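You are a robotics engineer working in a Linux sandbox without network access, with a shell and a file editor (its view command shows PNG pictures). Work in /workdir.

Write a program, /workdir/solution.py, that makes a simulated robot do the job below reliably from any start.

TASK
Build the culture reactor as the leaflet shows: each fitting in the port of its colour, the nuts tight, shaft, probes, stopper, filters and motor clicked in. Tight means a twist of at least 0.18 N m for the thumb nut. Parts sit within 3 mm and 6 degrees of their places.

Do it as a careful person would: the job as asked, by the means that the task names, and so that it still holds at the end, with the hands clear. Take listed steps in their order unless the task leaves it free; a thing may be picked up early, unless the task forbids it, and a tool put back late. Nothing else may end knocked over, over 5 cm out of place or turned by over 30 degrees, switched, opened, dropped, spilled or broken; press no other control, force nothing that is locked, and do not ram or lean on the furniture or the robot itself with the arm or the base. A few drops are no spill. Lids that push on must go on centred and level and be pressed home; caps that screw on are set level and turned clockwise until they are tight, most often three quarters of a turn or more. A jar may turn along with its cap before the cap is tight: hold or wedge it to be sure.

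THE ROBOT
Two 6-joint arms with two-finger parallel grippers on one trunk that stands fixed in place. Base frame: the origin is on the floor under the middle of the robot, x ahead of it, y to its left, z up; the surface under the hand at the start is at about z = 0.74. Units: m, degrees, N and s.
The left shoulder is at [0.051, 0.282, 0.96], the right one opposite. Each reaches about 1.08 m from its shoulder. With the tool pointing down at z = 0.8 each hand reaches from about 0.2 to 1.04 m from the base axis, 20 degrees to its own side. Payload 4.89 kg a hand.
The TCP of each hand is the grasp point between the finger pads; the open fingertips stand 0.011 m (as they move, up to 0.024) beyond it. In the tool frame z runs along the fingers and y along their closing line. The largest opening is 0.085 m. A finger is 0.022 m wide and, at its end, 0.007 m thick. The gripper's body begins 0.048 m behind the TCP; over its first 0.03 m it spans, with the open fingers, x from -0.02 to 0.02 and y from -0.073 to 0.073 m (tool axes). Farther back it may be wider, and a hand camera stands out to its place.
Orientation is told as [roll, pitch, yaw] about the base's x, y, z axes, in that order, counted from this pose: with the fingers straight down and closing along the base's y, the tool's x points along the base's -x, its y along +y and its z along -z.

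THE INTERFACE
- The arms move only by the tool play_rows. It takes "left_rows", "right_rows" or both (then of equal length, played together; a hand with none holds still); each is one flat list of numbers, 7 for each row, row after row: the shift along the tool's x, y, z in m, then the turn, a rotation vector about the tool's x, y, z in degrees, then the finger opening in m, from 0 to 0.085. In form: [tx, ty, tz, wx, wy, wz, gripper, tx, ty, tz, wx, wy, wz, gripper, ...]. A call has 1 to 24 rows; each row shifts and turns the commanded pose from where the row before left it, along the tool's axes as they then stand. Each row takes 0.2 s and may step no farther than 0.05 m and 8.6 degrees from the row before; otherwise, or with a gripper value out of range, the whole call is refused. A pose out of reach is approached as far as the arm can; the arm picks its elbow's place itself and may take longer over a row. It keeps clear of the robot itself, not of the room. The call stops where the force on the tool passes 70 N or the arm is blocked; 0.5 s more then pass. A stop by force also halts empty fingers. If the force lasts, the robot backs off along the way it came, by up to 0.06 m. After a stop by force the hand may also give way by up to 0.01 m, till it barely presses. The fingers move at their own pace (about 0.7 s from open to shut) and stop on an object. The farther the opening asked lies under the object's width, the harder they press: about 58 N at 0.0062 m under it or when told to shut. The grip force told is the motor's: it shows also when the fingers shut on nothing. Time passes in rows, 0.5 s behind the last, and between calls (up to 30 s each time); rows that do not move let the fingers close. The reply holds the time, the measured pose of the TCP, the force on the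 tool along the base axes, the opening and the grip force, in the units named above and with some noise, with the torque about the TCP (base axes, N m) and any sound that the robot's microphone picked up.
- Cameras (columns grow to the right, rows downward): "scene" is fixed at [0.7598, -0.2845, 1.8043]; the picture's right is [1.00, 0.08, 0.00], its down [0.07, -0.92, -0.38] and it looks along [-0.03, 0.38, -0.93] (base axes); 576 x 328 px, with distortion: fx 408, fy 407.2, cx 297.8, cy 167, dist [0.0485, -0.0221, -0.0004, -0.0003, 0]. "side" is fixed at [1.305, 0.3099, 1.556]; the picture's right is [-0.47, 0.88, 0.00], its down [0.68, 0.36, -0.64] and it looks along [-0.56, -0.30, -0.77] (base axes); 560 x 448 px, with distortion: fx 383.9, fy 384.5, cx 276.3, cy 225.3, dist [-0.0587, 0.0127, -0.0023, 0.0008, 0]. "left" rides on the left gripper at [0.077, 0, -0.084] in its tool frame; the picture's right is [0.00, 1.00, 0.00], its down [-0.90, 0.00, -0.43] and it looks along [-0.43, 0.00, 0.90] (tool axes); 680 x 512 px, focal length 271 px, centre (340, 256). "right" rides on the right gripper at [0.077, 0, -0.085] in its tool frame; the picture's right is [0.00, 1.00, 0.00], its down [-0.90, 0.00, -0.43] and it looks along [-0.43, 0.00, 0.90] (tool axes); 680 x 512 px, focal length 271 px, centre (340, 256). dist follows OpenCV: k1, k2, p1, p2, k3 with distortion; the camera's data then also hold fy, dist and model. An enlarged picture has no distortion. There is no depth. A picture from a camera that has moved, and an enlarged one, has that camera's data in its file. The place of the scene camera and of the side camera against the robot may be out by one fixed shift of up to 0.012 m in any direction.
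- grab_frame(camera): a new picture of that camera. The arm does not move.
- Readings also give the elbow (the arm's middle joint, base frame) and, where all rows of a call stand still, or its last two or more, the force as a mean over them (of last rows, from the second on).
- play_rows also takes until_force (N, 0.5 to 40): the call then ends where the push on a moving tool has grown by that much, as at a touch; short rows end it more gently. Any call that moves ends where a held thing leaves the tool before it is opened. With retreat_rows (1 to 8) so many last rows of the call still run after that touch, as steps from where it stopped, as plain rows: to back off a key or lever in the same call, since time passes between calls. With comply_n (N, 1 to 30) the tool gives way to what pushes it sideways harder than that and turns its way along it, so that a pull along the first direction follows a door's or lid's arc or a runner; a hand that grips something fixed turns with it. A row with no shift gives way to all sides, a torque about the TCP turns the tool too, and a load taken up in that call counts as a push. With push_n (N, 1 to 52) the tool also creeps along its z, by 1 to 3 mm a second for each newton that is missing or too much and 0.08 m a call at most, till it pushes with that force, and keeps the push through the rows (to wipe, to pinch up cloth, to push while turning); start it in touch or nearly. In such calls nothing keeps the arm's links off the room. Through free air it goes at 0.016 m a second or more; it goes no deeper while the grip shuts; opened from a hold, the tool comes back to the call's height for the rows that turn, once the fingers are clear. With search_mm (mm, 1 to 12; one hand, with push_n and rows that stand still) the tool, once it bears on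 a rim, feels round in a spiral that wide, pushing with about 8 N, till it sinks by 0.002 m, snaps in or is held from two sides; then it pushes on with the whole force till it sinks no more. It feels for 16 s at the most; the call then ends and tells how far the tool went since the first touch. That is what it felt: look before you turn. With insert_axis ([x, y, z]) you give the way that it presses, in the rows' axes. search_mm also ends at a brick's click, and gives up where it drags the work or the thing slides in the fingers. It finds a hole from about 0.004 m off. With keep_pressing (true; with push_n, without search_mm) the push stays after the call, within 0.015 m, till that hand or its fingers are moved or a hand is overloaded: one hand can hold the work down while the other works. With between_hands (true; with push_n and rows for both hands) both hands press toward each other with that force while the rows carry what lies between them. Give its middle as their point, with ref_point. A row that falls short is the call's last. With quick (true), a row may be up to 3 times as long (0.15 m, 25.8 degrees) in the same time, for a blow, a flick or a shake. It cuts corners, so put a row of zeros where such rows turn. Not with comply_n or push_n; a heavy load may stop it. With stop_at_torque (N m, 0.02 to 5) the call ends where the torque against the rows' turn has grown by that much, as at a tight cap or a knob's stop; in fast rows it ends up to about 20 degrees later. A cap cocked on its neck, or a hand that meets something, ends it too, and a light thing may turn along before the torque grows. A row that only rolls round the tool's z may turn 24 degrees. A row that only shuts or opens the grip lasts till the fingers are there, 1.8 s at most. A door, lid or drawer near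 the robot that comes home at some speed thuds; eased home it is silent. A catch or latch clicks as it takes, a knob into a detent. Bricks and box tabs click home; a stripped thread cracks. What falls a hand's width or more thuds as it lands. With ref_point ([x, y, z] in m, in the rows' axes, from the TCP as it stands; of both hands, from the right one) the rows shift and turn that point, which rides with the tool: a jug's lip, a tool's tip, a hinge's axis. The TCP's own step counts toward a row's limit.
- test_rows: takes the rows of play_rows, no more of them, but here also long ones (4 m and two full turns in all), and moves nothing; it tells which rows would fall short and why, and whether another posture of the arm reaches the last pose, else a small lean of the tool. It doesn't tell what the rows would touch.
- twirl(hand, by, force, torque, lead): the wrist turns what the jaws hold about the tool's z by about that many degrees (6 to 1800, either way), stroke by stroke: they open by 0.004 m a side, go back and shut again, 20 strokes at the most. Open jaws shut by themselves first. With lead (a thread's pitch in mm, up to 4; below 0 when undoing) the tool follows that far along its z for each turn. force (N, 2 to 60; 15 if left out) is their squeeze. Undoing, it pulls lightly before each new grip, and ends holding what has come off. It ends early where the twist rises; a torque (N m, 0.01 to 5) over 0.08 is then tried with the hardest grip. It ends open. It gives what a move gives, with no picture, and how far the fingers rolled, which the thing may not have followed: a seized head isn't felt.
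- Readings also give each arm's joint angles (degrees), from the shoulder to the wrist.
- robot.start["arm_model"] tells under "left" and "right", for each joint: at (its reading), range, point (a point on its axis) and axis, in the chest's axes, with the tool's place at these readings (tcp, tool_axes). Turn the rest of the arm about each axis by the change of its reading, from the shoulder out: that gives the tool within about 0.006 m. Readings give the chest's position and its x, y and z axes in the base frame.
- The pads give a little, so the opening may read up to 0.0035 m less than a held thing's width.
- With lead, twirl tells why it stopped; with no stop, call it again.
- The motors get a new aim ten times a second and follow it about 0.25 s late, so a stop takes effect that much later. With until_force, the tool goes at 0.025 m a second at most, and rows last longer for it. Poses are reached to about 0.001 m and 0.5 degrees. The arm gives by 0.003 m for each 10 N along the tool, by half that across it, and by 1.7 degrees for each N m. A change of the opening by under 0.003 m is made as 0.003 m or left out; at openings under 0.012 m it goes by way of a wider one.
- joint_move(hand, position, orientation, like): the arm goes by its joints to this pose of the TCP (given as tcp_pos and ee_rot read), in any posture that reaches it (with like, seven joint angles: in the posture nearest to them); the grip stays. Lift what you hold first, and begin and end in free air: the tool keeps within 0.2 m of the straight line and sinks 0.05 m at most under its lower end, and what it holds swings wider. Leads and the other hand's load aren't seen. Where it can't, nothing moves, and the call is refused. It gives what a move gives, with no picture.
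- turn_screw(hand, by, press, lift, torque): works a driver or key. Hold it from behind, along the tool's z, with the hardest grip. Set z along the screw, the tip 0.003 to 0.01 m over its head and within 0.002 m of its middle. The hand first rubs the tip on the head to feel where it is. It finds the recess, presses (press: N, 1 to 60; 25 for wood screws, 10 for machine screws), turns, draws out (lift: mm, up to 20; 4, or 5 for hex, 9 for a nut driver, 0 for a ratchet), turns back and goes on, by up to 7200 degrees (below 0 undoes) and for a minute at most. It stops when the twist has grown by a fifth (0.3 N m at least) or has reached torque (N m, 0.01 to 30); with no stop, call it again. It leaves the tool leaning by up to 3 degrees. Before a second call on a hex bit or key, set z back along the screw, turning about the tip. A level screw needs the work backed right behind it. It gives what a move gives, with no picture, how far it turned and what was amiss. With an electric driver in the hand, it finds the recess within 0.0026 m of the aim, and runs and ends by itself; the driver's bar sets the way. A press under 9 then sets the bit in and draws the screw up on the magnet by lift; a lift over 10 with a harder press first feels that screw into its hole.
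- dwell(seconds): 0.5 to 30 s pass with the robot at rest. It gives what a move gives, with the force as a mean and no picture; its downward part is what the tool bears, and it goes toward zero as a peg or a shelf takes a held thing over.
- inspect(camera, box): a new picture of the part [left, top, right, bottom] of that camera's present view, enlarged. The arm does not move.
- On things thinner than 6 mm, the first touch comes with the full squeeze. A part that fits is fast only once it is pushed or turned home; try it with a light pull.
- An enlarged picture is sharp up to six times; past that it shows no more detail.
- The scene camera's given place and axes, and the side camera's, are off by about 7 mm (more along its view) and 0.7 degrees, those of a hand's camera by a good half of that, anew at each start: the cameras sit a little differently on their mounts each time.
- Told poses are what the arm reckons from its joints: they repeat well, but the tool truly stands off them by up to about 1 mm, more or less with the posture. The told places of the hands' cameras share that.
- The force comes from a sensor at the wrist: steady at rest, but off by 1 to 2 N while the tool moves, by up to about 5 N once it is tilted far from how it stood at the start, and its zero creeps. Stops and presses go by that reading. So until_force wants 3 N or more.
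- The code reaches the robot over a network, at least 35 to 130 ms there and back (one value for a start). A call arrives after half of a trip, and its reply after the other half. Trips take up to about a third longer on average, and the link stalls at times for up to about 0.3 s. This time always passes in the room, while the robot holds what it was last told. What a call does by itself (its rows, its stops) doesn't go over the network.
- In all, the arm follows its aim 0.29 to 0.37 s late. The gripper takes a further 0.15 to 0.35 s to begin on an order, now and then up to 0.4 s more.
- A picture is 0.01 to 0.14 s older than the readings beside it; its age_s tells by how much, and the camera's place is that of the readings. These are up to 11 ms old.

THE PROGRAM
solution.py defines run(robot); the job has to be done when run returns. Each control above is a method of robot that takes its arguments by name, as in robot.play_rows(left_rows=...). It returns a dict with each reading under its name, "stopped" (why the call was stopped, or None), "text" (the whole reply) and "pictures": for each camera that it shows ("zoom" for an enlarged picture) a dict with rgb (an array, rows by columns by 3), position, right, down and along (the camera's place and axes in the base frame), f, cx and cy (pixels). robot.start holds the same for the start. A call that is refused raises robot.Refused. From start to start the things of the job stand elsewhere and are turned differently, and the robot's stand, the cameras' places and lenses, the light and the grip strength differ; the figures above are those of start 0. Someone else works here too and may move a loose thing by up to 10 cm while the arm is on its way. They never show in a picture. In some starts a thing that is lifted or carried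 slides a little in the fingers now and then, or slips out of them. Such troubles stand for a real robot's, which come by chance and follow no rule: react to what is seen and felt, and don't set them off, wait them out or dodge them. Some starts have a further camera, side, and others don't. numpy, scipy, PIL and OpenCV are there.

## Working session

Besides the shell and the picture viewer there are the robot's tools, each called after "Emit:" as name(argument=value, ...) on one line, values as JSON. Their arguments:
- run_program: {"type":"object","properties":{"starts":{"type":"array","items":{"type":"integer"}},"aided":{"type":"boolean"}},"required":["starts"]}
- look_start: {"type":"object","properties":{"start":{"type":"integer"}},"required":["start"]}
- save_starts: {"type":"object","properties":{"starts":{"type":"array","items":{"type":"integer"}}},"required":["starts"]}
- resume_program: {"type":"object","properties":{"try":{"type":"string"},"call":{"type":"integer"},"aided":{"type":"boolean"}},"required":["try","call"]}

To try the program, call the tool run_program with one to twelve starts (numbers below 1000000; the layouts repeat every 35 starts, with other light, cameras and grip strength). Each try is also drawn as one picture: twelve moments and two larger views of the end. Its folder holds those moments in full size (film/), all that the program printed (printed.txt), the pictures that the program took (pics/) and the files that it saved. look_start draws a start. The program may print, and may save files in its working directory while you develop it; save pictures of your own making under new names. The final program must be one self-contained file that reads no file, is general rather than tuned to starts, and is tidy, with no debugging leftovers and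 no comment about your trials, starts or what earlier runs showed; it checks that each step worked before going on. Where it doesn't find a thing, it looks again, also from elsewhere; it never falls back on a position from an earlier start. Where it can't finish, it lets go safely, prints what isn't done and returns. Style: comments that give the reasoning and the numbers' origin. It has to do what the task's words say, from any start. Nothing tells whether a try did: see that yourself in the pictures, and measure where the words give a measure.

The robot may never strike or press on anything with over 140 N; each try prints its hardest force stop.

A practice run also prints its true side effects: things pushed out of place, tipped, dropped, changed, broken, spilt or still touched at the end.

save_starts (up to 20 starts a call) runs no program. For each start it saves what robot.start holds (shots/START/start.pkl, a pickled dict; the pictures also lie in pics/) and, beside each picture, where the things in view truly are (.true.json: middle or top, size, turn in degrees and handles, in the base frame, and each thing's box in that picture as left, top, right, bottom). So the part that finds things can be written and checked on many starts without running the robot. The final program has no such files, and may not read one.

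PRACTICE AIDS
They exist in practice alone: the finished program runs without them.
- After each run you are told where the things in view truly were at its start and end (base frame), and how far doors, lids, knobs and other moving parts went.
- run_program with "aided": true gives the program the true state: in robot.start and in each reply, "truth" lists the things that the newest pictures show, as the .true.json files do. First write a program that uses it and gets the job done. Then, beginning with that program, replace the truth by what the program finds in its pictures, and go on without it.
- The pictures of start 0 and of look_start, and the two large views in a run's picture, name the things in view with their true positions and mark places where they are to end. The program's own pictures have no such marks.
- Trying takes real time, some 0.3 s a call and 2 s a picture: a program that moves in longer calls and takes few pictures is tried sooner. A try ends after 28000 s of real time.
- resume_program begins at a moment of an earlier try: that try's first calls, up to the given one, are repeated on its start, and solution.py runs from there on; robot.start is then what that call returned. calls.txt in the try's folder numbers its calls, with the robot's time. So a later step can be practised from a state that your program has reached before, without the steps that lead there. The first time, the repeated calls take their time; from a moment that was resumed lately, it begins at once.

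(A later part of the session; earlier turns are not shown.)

```bash
cd /workdir; ls; ls dev; wc -l dev/p*.py
```

```text
data
dev
log
pics
runs
shots
solution.py
start0
tmp
__pycache__
c1.py
c2.py
c3.py
c4.py
d_survey.py
devrun.py
dv.py
e1.py
e2.py
e3.py
e4.py
e5.py
fake.py
last.sh
lib0.py
lib1.py
mont.py
old_p6.txt
old_p7.txt
p1_kin.py
p2_world.py
p3_vision.py
p4_arm.py
p5_survey.py
p6_hand.py
p7_job.py
py
rep.sh
showlog.py
side.py
sub.py
t1.py
t10.py
t11.py
t2.py
t3.py
t4.py
t5.py
t6.py
t7.py
t8.py
t9.py
tr.py
vis0.py
   177 dev/p1_kin.py
   420 dev/p2_world.py
   199 dev/p3_vision.py
   182 dev/p4_arm.py
   240 dev/p5_survey.py
   385 dev/p6_hand.py
   325 dev/p7_job.py
  1928 total
```

```bash
cd /workdir/dev; cat p1_kin.py p2_world.py
```

```text
import functools
import itertools
import math

import cv2
import numpy as np
from scipy.spatial import ConvexHull, KDTree
from scipy.spatial.transform import Rotation

MM = 0.001
UP = np.array([0.0, 0.0, 1.0])
TABLE = 0.74  # height of the bench, from the task's description


# ---------------------------------------------------------------- poses
# A pose is a 4 x 4 matrix; a stack of them is a path.

def pose(position=(0, 0, 0), rotation=np.eye(3)):
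    T = np.eye(4)
    T[:3, :3], T[:3, 3] = rotation, position
    return T


def turn(axis, degrees):
    return Rotation.from_rotvec(np.radians(degrees) * unit(axis)).as_matrix()


def unit(v):
    v = np.asarray(v, float)
    return v / np.maximum(np.linalg.norm(v, axis=-1, keepdims=True), 1e-12)


def heading(degrees):
    return np.array([math.cos(math.radians(degrees)), math.sin(math.radians(degrees)), 0.0])


def bearing(v):
    return math.degrees(math.atan2(v[1], v[0]))


def angle(a, b):
    return math.degrees(math.acos(np.clip(unit(a) @ unit(b), -1, 1)))


def wrap(degrees):
    return (degrees + 180) % 360 - 180


def inverse(T):
    return pose(-T[:3, :3].T @ T[:3, 3], T[:3, :3].T)


def apply(T, points):
    return np.asarray(points) @ T[:3, :3].T + T[:3, 3]


def shifted(T, by):
    return pose(T[:3, 3] + by, T[:3, :3])


def raised(path, by):
    return path + np.outer([0, 0, by, 0], [0, 0, 0, 1])


def spins(T, angles):
    """The pose turned about its own z by each of the angles."""
    return np.array([T @ pose(rotation=turn(UP, a)) for a in angles])


def standing(x, y, z=TABLE, yaw=0.0):
    return pose((x, y, z), turn(UP, yaw))


def flat_distance(a, b):
    return math.hypot(a[0] - b[0], a[1] - b[1])


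def motion(A, B):
    """The shift and the turn (a rotation vector in degrees) from A to B, in A's axes."""
    T = inverse(A) @ B
    return np.r_[T[:3, 3], Rotation.from_matrix(T[:3, :3]).as_rotvec(degrees=True)]


def line(A, B, step=0.01, degrees=4.0):
    """The poses from A (left out) straight to B."""
    w = Rotation.from_matrix(A[:3, :3].T @ B[:3, :3]).as_rotvec()
    d = B[:3, 3] - A[:3, 3]
    n = max(1, math.ceil(np.linalg.norm(d) / step - 1e-6), math.ceil(np.degrees(np.linalg.norm(w)) / degrees - 1e-6))
    k = np.arange(1, n + 1)[:, None] / n
    path = np.tile(np.eye(4), (n, 1, 1))
    path[:, :3, :3] = A[:3, :3] @ Rotation.from_rotvec(k * w).as_matrix()
    path[:, :3, 3] = A[:3, 3] + k * d
    return path


FINGERS_DOWN = np.diag([-1.0, 1.0, -1.0])  # the tool's axes at roll = pitch = yaw = 0


def hand_axes(yaw, lean=0.0, roll=0.0):
    """Tool axes with the camera looking toward `yaw`. A positive lean swings the fingers the same way, which
    brings the camera underneath; a roll makes one finger lower than the other."""
    return turn(UP, yaw) @ turn((1, 0, 0), roll) @ turn((0, 1, 0), -lean) @ FINGERS_DOWN


def tip_length(opening):
    """How far the fingertips stand beyond the TCP. The fingers swing on 57.5 mm links, which gives the
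    11 mm (open) to 24 mm of the robot's description."""
    return math.sqrt(0.0575 ** 2 - (opening / 2 - 0.0057) ** 2) - 0.033


# ---------------------------------------------------------------- arm geometry

class Linkage:
    """Closed-form kinematics of one arm with the elbow up; lengths as in robot.start["arm_model"]."""
    UPPER, FORE, SIDE, WRIST, TOOL = 0.425, 0.392, 0.134, 0.1, 0.242
    # Turn, shoulder, elbow, wrist pitch, wrist tilt and roll. The elbow stays 14 degrees from straight and the
    # wrist 30 from lined up, where the arm follows badly; the roll ends 3 degrees short of the allowed 170.
    LOW = np.radians([-165, -90, 14, -60, -60, -167])
    HIGH = np.radians([165, 108, 155, 268, 60, 167])

    def __init__(self, foot):
        self.foot = np.asarray(foot, float)
        self.side = -self.SIDE * np.sign(foot[1])  # the wrist sits toward the robot's middle

    def joints(self, path):
        """Joint angles for the poses, and whether each pose is within reach."""
        path = path.reshape(-1, 4, 4)
        W = path[:, :3, 3] - self.TOOL * path[:, :3, 2] - self.foot
        out = np.sqrt(np.maximum(W[:, 0] ** 2 + W[:, 1] ** 2 - self.SIDE ** 2, 1e-6))
        q = np.empty((len(path), 6))
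        q[:, 0] = np.arctan2(W[:, 1], W[:, 0]) - np.arctan2(self.side, out)
        M = Rotation.from_euler('z', -q[:, :1]).as_matrix() @ path[:, :3, :3] @ FINGERS_DOWN
        pitch = np.arctan2(M[:, 0, 2], M[:, 2, 2])
        x, z = out - self.WRIST * np.cos(pitch), W[:, 2] + self.WRIST * np.sin(pitch)
        bend = (x * x + z * z - self.UPPER ** 2 - self.FORE ** 2) / (2 * self.UPPER * self.FORE)
        q[:, 2] = np.arccos(np.clip(bend, -1, 1))
        q[:, 1] = np.arctan2(x, z) - np.arctan2(self.FORE * np.sin(q[:, 2]), self.UPPER + self.FORE * np.cos(q[:, 2]))
        q[:, 3] = q[:, 1] + q[:, 2] - pitch
        q[:, 4] = -np.arcsin(np.clip(M[:, 1, 2], -1, 1))
        q[:, 5] = np.arctan2(M[:, 1, 0], M[:, 1, 1])
        return q, ((q >= self.LOW) & (q <= self.HIGH)).all(1) & (out > 0.2)

    def reaches(self, path):
        q, ok = self.joints(path)
        return bool(ok.all()) and (len(q) < 2 or np.abs(np.diff(q[:, 5])).max() < math.pi)

    def chain(self, q):
        """Elbow, forearm's end, two wrist points and tool pose for rows of joint angles."""
        def in_plane(a):
            return np.stack([np.sin(a), 0 * a, np.cos(a)], 1)
        pitch = q[:, 1] + q[:, 2] - q[:, 3]
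        elbow = self.UPPER * in_plane(q[:, 1])
        fore = elbow + self.FORE * in_plane(q[:, 1] + q[:, 2])
        first = fore + [0, self.side, 0]
        second = first + self.WRIST * in_plane(pitch + math.pi / 2)
        swing = Rotation.from_euler('z', q[:, :1])
        points = [swing.apply(p) + self.foot for p in (elbow, fore, first, second)]
        path = np.tile(np.eye(4), (len(q), 1, 1))
        wrist = Rotation.from_euler('YXZ', np.stack([pitch, q[:, 4], q[:, 5]], 1))
        path[:, :3, :3] = (swing * wrist).as_matrix() @ FINGERS_DOWN
        path[:, :3, 3] = points[3] + self.TOOL * path[:, :3, 2]
        return points, path

    def sweep(self, A, B):
        """The poses from A (left out) to B with all joints moving evenly, so that none passes its limit."""
        (a, b), _ = self.joints(np.stack([A, B]))
        n = max(1, math.ceil(np.abs((b - a) * [3, 3, 3, 1.5, 1.5, 1]).max() / math.radians(4)))
        path = self.chain(a + (b - a) * np.arange(1, n + 1)[:, None] / n)[1]
        path[-1] = B
        return path


LOG = []  # dev
def log(*a):  # dev
    for f in LOG: f(*a)  # dev
def mm(v): return np.round(np.asarray(v) * 1e3, 1).tolist()  # dev
def dm(A, B): m = motion(A, B); return mm(A[:3, :3] @ m[:3]), np.round(A[:3, :3] @ m[3:], 1).tolist()  # dev
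from p1_kin import *


# ---------------------------------------------------------------- shapes
# One description of each thing serves to find it in pictures and to keep the hand off it. All sizes are in mm
# and were measured on the kit with the hand camera; the origin is the middle of the underside, z points up.

def within(points, box, border):
    return ((points > box[0] - border) & (points < box[1] + border)).all(-1)


class Shape:
    def __init__(self, margin=0):
        self.margin = margin * MM  # extra room that the hand leaves it
        self.drums = []    # x, y, bottom, top, radius, inner radius (above 0 for the glass, which hides nothing)
        self.blocks = []   # pose, half sizes
        self.rims = []     # circles that show as edges: x, y, z, radius
        self.flanks = []   # turned faces, which show by their outline: x, y, z0, r0, z1, r1
        self.creases = []  # straight edges: both ends
        self.spots = []    # point, colour

    def turned(self, profile, at=(0, 0)):
        """Adds a turned body from its (height, radius) corners, bottom to top. Blunt corners hardly show."""
        sides = np.diff(profile, axis=0)
        for k, (z, r) in enumerate(profile):
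            if k in (0, len(sides)) or angle(sides[k - 1], sides[k]) > 55:
                self.rim(z, r, at)
        for (z0, r0), (z1, r1) in zip(profile, profile[1:]):
            if z1 > z0:
                self.flanks.append(np.array([*at, z0, r0, z1, r1]) * MM)
                self.drum(z0, z1, min(r0, r1), at)
        return self

    def rim(self, z, r, at=(0, 0)):
        self.rims.append(np.array([*at, z, r]) * MM)
        return self

    def drum(self, bottom, top, r, at=(0, 0), inner=0):
        self.drums.append(np.array([*at, bottom, top, r, inner]) * MM)
        return self

    def block(self, low, high, T=np.eye(4), edges=True):
        low, high = np.array(low) * MM, np.array(high) * MM
        self.blocks.append((T @ pose((low + high) / 2), np.abs(high - low) / 2))
        if edges:
            for axis, a, b in itertools.product(range(3), (0, 1), (0, 1)):
                ends = [np.where(np.roll([e, a, b], axis), high, low) for e in (0, 1)]
                self.creases.append(apply(T, ends))
        return self

    def spot(self, colour, z, r=0, at=(0, 0), count=1):
        for a in np.arange(count) * 360 / count:
            self.spots.append(((np.array([*at, z]) + r * heading(a)) * MM, colour))
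        return self

    def add(self, other, T):
        """Adds another shape that stands upright in the pose T."""
        def moved(x, y, z):
            return apply(T, (x, y, z))
        self.drums += [np.r_[moved(*d[:3]), d[3] + T[2, 3], d[4:]] for d in other.drums]
        self.rims += [np.r_[moved(*rim[:3]), rim[3]] for rim in other.rims]
        self.flanks += [np.r_[moved(*f[:3]), f[3], f[4] + T[2, 3], f[5]] for f in other.flanks]
        self.blocks += [(T @ B, half) for B, half in other.blocks]
        self.creases += [apply(T, ends) for ends in other.creases]
        self.spots += [(apply(T, point), colour) for point, colour in other.spots]

    def pieces(self):
        """Points all over the surface of each drum and block, closer together on the thinner ones."""
        def spread(a, b, gap):
            return np.linspace(a, b, max(2, math.ceil((b - a) / gap) + 1))
        points = []
        for x, y, bottom, top, r, inner in self.drums:
            gap = np.clip(r / 2, 4 * MM, 14 * MM)
            rings = [(z, r) for z in spread(bottom, top, gap)] + [(z, inner or r / 2) for z in (bottom, top)]
            points.append(np.array([(x + s * math.cos(a), y + s * math.sin(a), z)
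                                    for z, s in rings for a in spread(0, 2 * math.pi, gap / s)[1:]]))
        for T, half in self.blocks:
            gap = np.clip(half.min(), 4 * MM, 14 * MM)
            grid = np.stack(np.meshgrid(*[spread(-h, h, gap) for h in half]), -1).reshape(-1, 3)
            points.append(apply(T, grid[(np.abs(grid) > half - 1e-6).any(1)]))
        return points

    def skin(self):
        return np.concatenate(self.pieces)

    def box(self):
        return np.array([self.skin.min(0), self.skin.max(0)])

    def ball(self):
        """Middle and radius of a ball round the shape."""
        return self.box.mean(0), np.linalg.norm(self.skin - self.box.mean(0), axis=1).max()

    def distance(self, points, cap):
        """Distance from the surface, up to `cap`; below 0 inside."""
        distance, near = np.full(len(points), cap), within(points, self.box, cap)
        points = points[near]
        excess = [np.abs(apply(inverse(T), points)) - half for T, half in self.blocks]
        for x, y, bottom, top, r, inner in self.drums:
            out = np.hypot(points[:, 0] - x, points[:, 1] - y)
            across = np.maximum(out - r, inner - out) if inner else out - r
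            excess.append(np.stack([across, np.maximum(bottom - points[:, 2], points[:, 2] - top)], 1))
        each = [np.linalg.norm(np.maximum(e, 0), axis=1) + np.minimum(e.max(1), 0) for e in excess]
        distance[near] = np.minimum(np.min(each, 0), cap)
        return distance

    def hides(self, points, eye, slack):
        """Which points lie behind the shape, shrunk by `slack`, as seen from the eye."""
        def slab(start, ray, low, high):
            ray = np.where(np.abs(ray) < 1e-9, 1e-9, ray)
            a, b = (low - start) / ray, (high - start) / ray
            return np.minimum(a, b), np.maximum(a, b)
        ray, hidden = eye - points, np.zeros(len(points), bool)
        for T, half in self.blocks:
            enter, leave = slab(apply(inverse(T), points), ray @ T[:3, :3], slack - half, half - slack)
            enter, leave = enter.max(1), leave.min(1)
            hidden |= (np.maximum(enter, 0) < leave) & (leave < 1)  # a block round the eye is the camera's housing
        drums = np.array([d for d in self.drums if not d[5]])
        if len(drums):
            x, y, bottom, top, r, _ = drums.T
            dx, dy, flat = points[:, :1] - x, points[:, 1:2] - y, (ray[:, :2] ** 2).sum(1, keepdims=True) + 1e-12
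            nearest = -(dx * ray[:, :1] + dy * ray[:, 1:2]) / flat
            half = np.sqrt(np.maximum(nearest ** 2 - (dx * dx + dy * dy - (r - slack) ** 2) / flat, 0))
            enter, leave = slab(points[:, 2:], ray[:, 2:], bottom + slack, top - slack)
            enter, leave = np.maximum(enter, nearest - half), np.minimum(leave, nearest + half)
            hidden |= (np.maximum(enter, 0) < np.minimum(leave, 1)).any(1)
        return hidden

    def outline(self, eye, gap):
        """Points, `gap` apart, on all lines that may show as edges from the eye, and the lines' directions."""
        def middles(length):
            n = max(1, round(length / gap))
            return (np.arange(n)[:, None] + 0.5) / n
        points, ways, lines = [], [], list(self.creases)
        for x, y, z, r in self.rims:
            a = 2 * math.pi * middles(max(2 * math.pi * r, 8 * gap))
            points.append(np.hstack([x + r * np.cos(a), y + r * np.sin(a), z + 0 * a]))
            ways.append(np.hstack([-np.sin(a), np.cos(a), 0 * a]))
        for x, y, z0, r0, z1, r1 in self.flanks:
            toward = eye - (x, y, z0)
            grazing = (r0 + (r1 - r0) / (z1 - z0) * toward[2]) / max(math.hypot(*toward[:2]), 1e-6)
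            if abs(grazing) < 0.95:
                for sign in (1, -1):
                    out = heading(bearing(toward) + sign * math.degrees(math.acos(grazing)))
                    lines.append([(x, y, z0) + r0 * out, (x, y, z1) + r1 * out])
        for k, (a, b) in enumerate(lines):  # flanks show against the background, so they get twice the points
            points.append(a + (b - a) * middles(np.linalg.norm(b - a) * (1 if k < len(self.creases) else 2)))
            ways.append(np.tile(unit(b - a), (len(points[-1]), 1)))
        return np.concatenate(points), np.concatenate(ways)


STUD_CIRCLE, STUD_ANGLES = 74, (90, 215, 325)  # uneven, so that the head plate fits one way only
PORT_CIRCLE = 36
PORTS = {'red': 0, 'blue': 60, 'yellow': 120, 'green': 180, 'orange': 240, 'black': 300}
BEARING_FLOOR, BEARING_TOP, VESSEL_TOP, STUD_TOP = 27, 45, 110, 132
VESSEL_OUTSIDE, VESSEL_INSIDE = 56, 48.8
PLATE_TOP, COLLAR_TOP, BOSS_TOP = 6, 13, 24


def round_about(radius, degrees):
    return radius * heading(degrees)[:2]


def base_shape():
    shape = Shape().block((-85, -90, 0), (85, 90, 20)).drum(20, 32, 62, inner=VESSEL_INSIDE)
    shape.drum(20, VESSEL_TOP, VESSEL_OUTSIDE, inner=VESSEL_INSIDE)
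    shape.rim(VESSEL_TOP, VESSEL_OUTSIDE).rim(VESSEL_TOP, VESSEL_INSIDE).spot('gasket', VESSEL_TOP, 52.4, count=16)
    shape.drum(20, BEARING_TOP, 11).rim(BEARING_TOP, 11)
    for a in STUD_ANGLES:
        stud = [(20, 6), (VESSEL_TOP, 6), (VESSEL_TOP, 3), (STUD_TOP - 1, 3), (STUD_TOP, 2)]
        shape.turned(stud, round_about(STUD_CIRCLE, a))
    return shape


def plate_shape():
    shape = Shape().drum(0, PLATE_TOP, 62).turned([(PLATE_TOP, 16), (BOSS_TOP - 1.5, 16), (BOSS_TOP, 14.5)])
    shape.rim(BOSS_TOP - 1.5, 16).rim(BOSS_TOP, 5.3)
    for a in STUD_ANGLES:
        shape.rim(PLATE_TOP, 3.45, round_about(STUD_CIRCLE, a))
        for out, r in ((35, 39), (58, 24), (STUD_CIRCLE, 14)):
            shape.drum(0, PLATE_TOP, r, round_about(out, a))
    for colour, a in PORTS.items():
        at = round_about(PORT_CIRCLE, a)
        shape.turned([(PLATE_TOP, 10), (COLLAR_TOP, 10)], at).rim(COLLAR_TOP, 7.5, at)
        shape.spot(colour, COLLAR_TOP, 8.5, at, 4)
    return shape


def impeller_shape(blades, pitch):
    shape = Shape().turned([(0, 9), (19, 9)]).rim(19, 5.5).drum(0, 10, 20, inner=9)
    for a in np.arange(blades) * 360 / blades:
        shape.block((8, -0.8, -4.9), (20, 0.8, 4.9), pose((0, 0, 5.2 * MM), turn(UP, a) @ turn((1, 0, 0), pitch)))
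    return shape


def probe_shape(stem, colour):
    head = [(0, 6), (0, 9), (32, 9), (34, 7), (34, 4.5), (40, 4.5)]
    shape = Shape().turned([(0, 4), (2, 6), *[(stem + z, r) for z, r in head]])
    return shape.rim(stem + 1.8, 9).rim(stem + 6, 9).rim(stem + 32, 9).spot(colour, stem + 34, 7, count=4)


def leaflet_shape():
    """An A3 sheet on a stand, leaning back by 30 degrees; the origin is the middle of its lower edge."""
    shape = Shape(margin=15).block((-210, 0, 0), (210, 1, 300), pose(rotation=turn((1, 0, 0), -30)))
    return shape.block((-210, 150, 0), (210, 191, 250), edges=False)


@functools.lru_cache(maxsize=None)
def hand_shape(opening):
    """The gripper in the tool's frame, for an opening in whole mm; measured with the other hand's camera."""
    inner, tip = opening / 2, tip_length(opening * MM) / MM
    wide, shape = max(66, inner + 31), Shape().drum(-200, -100, 41)
    box = functools.partial(shape.block, edges=False)
    box((-20, -wide, -88), (20, wide, -62))        # knuckles
    box((-30, -41, -105), (30, 41, -56))           # housing
    box((-20, -25, -62), (20, 25, -48))            # palm
    box((-57, -17, -125), (-35, 17, -84))          # socket for the lead
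    box((58, -16, -121), (100, 16, -79))           # camera
    box((35, -7, -131), (65, 7, -103))             # its stalk
    for side in (1, -1):
        box((-11, side * inner, tip - 37.5), (11, side * (inner + 7.5), tip))
        box((-18, side * (inner + 1), -62), (18, side * (inner + 16), tip - 39))
        back = np.array([(0, inner + 13, tip - 6), (0, inner + 30, tip - 48), (0, wide, -62)]) * (1, side, 1)
        for a, b, half in zip(back, back[1:], (12, 15)):  # the finger's slanting back and the link behind it
            along = unit(a - b)
            axes = np.stack([(1, 0, 0), np.cross(along, (1, 0, 0)), along], 1)
            box((-half, 0, 0), (half, -12 * side, np.linalg.norm(a - b)), pose(b * MM, axes))
    return shape


class Kind:
    """A kind of part. It is `width` wide where the pads hold it, and the fingertips reach down to one of the
    heights `lows`, the first if there is room. The hand may lean by up to `lean` when it puts the part in.
    `period` is the turn about its axis after which it looks the same (0: any turn); `tilt` is that of its axis
    as the kit is laid out."""

    def __init__(self, shape, width, lows, lean=0, period=0, tilt=0, count=1):
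        self.shape, self.lean, self.period, self.tilt, self.count = shape, lean, period, tilt, count
        self.width, self.lows, self.keyed = width * MM, np.array(lows) * MM, period == 360
        self.length = shape.skin[:, 2].max()
        self.stands = shape.rims[0][3] > 7 * MM  # whether its foot is wide enough to stand it on
        self.touched = (self.lows[0] + 8 * MM) * UP  # about the middle of where the pads bear

    def rests(self):
        """The poses in which it stays on a level top, with its middle over the origin: on each side of its
        profile's hull that it would have to be tipped off by 10 degrees or more."""
        drums = np.array(self.shape.drums)
        weights = (drums[:, 3] - drums[:, 2]) * drums[:, 4] ** 2
        centre = np.array([0, np.average(drums[:, 2:4].mean(1), weights=weights)])
        corners = np.array([(side * r, z) for _, _, *ends, r, _ in drums for z in ends for side in (1, -1)])
        hull, poses = ConvexHull(corners), []
        for ends, (across, along, offset) in zip(hull.simplices, hull.equations):
            height = -(centre[1] * along + offset)
            spread = (corners[ends] - centre) @ (along, -across)
            if across > -1e-6 and min(spread.max(), -spread.min()) > height * math.tan(math.radians(10)):
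                R = turn((0, 1, 0), math.degrees(math.atan2(across, -along)))
                poses.append(pose((-R[0, 2] * self.length / 2, 0, -offset), R))
        return poses


def ring_shape(radius, height, hole):
    return Shape().turned([(0, radius), (height, radius)]).rim(height, hole)


def nut_shape():
    return Shape().turned([(0, 7.5), (7, 7.5), (7, 13), (18, 13)]).rim(0, 3.4).rim(18, 3.4)


def shaft_shape():
    return Shape().turned([(0, 3.6), (1.5, 5), (119.5, 5), (121, 3.6)]).rim(119.5, 5)


def filter_shape():
    profile = [(0, 1.7), (2, 3), (9.6, 3), (10, 4), (12, 12.5), (21, 12.5), (23.6, 4), (24, 3), (31, 2.5)]
    return Shape().turned(profile).rim(15.5, 12.5).rim(17.5, 12.5)


def stopper_shape():
    return Shape().turned([(0, 4), (2, 6), (14, 6), (14, 9), (32.4, 9), (34, 7.4)]).rim(15.8, 9).rim(20, 9)


def condenser_shape():
    shape = Shape().turned([(0, 4), (2, 6), (40, 6), (40, 9), (56, 9), (56, 11), (73, 11), (73, 7.5), (86, 7.5)])
    return shape.rim(86, 4.5).spot('orange', 86, 6, count=4)


def air_pipe_shape():
    shape = Shape().turned([(0, 4), (2, 6), (75, 6), (75, 9), (91, 9), (91, 7.5), (121, 7.5)])
    return shape.rim(108, 7.5).rim(121, 4.5).spot('green', 121, 6, count=4)


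def motor_shape():
    shape = Shape().turned([(0, 19.3), (78, 19.3), (80, 17.3), (80, 8), (83, 8)])
    return shape.rim(32, 19.3).rim(52.5, 19.3).rim(65, 19.3).rim(80, 17.3)


KINDS = {
    'stirrer shaft': Kind(shaft_shape(), 10, (94, 102), lean=60),
    'steel impeller': Kind(impeller_shape(6, 0), 18, (11.5,), period=60),
    'spacer sleeve': Kind(ring_shape(8.5, 20, 7), 17, (4,)),
    'plastic impeller': Kind(impeller_shape(3, 40), 18, (11.5,), period=120),
    'head plate': Kind(plate_shape(), 32, (13.8,), lean=45, period=360),
    'thumb nut': Kind(nut_shape(), 26, (5,), count=3),
    'drive coupling': Kind(ring_shape(10, 18, 6.8), 20, (4.5,)),
    'blanking stopper': Kind(stopper_shape(), 18, (13, 16, 19), lean=60, tilt=90),
    'temperature probe': Kind(probe_shape(60, 'yellow'), 18, (74, 80), lean=60),
    'oxygen probe': Kind(probe_shape(70, 'blue'), 18, (84, 90), lean=60),
    'acidity probe': Kind(probe_shape(70, 'red'), 18, (84, 90), lean=60),
    'vent condenser': Kind(condenser_shape(), 22, (55, 61), lean=60),
    'air pipe': Kind(air_pipe_shape(), 15, (96, 104), lean=60),
    'filter': Kind(filter_shape(), 25, (6, 9, 12.5), lean=60, tilt=90, count=2),
    'motor': Kind(motor_shape(), 38.6, (36, 56), tilt=90),
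}

# The rack's two rows of holes, 47 mm apart; the parts in them stand 4 mm above the bench.
RACK = {'stirrer shaft': (46, 23.5), 'air pipe': (0, 23.5), 'oxygen probe': (-46, 23.5),
        'temperature probe': (46, -23.5), 'acidity probe': (0, -23.5), 'vent condenser': (-46, -23.5)}
RACK_FLOOR, RACK_TOP = 4, 38
HOLDER_TOP, HOLDER_HOLES = 18, ((-42, 6.5), (0, 3.5), (42, 3.5))


def holder_shape():
    shape = Shape().block((-62, -20, 0), (62, 20, HOLDER_TOP))
    for x, r in HOLDER_HOLES:
        shape.rim(HOLDER_TOP, r, (x, 0))
    return shape


# ---------------------------------------------------------------- what stands where

class Thing:
    def __init__(self, name, shape, T=np.eye(4), carrier=None, lost=False):
        self.name, self.shape, self.T, self.kind = name, shape, T, KINDS.get(name)
        self.carrier = carrier  # the thing that it sits in and moves with
        self.lost = lost  # whether it has to be looked for

    @property
    def middle(self):
        return apply(self.T, self.shape.ball[0])

    @property
    def tilt(self):
        return angle(self.T[:3, 2], UP)

    def moved(self, T):
        return Thing(self.name, self.shape, T)


def rack_place(name):
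    return pose(np.array([*RACK[name], RACK_FLOOR]) * MM)


class World:
    """All things begin as lost, on the floor under the robot where they are in nothing's way."""

    def __init__(self):
        beam = Shape(margin=20).block((-100, -550, 800), (160, 550, 1000), edges=False)  # carries the two arms
        rack = Thing('rack', Shape().block((-68, -44, 0), (68, 44, RACK_TOP)), lost=True)
        furniture = {'base': base_shape(), 'leaflet': leaflet_shape(), 'holder': holder_shape()}
        self.things = [Thing('robot', beam), rack, *[Thing(name, shape, lost=True) for name, shape in furniture.items()]]
        for name, kind in KINDS.items():
            self.things += [Thing(name, kind.shape, rack_place(name), rack) if name in RACK else
                            Thing(name, kind.shape, lost=True) for _ in range(kind.count)]
        self.bench = None  # corners of the bench's top

    def named(self, name):
        return [t for t in self.things if t.name == name]

    def one(self, name):
        return self.named(name)[0]

    def laden(self, thing):
        """The thing and all that it carries."""
        return [thing, *[t for other in self.things if other.carrier is thing for t in self.laden(other)]]

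    def whole(self, thing):
        """A copy of the thing in one piece with all that it carries, and the things that are not part of it."""
        shape, parts = Shape(), self.laden(thing)
        for part in parts:
            shape.add(part.shape, inverse(thing.T) @ part.T)
        return Thing(thing.name, shape, thing.T), self.apart_from(*parts)

    def move(self, thing, T):
        change = T @ inverse(thing.T)
        for part in self.laden(thing):
            part.T = change @ part.T

    def apart_from(self, *things):
        return [t for t in self.things if t not in things]

    def near(self, points, reach, ignore):
        box = np.array([points.min(0), points.max(0)])
        return [t for t in self.apart_from(*ignore) if within(t.middle, box, t.shape.ball[1] + t.shape.margin + reach)]

    def clearance(self, points, ignore, cap):
        """Distance of each point from the nearest thing, up to `cap`. The bench's height is known better than
        the things' places, so it is counted as 2 mm farther off."""
        flat = points.reshape(-1, 3)
        room = np.minimum(flat[:, 2] - TABLE + 2 * MM, cap)
        for thing in self.near(flat, cap, ignore):
            margin = thing.shape.margin
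            room = np.minimum(room, thing.shape.distance(apply(inverse(thing.T), flat), cap + margin) - margin)
        return room.reshape(points.shape[:-1])

    def room(self, shape, path, ignore, cap=0.02):
        """The least clearance of the shape in each of the poses."""
        skins = shape.skin @ path[:, :3, :3].transpose(0, 2, 1) + path[:, None, :3, 3]
        room = self.clearance(skins, ignore, cap).min(1)
        slim = [apply(t.T, t.shape.skin) for t in self.near(skins.reshape(-1, 3), cap, ignore) if not t.shape.margin]
        if slim:  # a stud could pass between the shape's points, so the things' points are tried as well
            slim = np.concatenate(slim)
            for k, (T, skin) in enumerate(zip(path, skins)):
                points = slim[within(slim, (skin.min(0), skin.max(0)), cap)]
                if len(points) and room[k] > 0:
                    room[k] = min(room[k], shape.distance(apply(inverse(T), points), cap).min())
        return room
```

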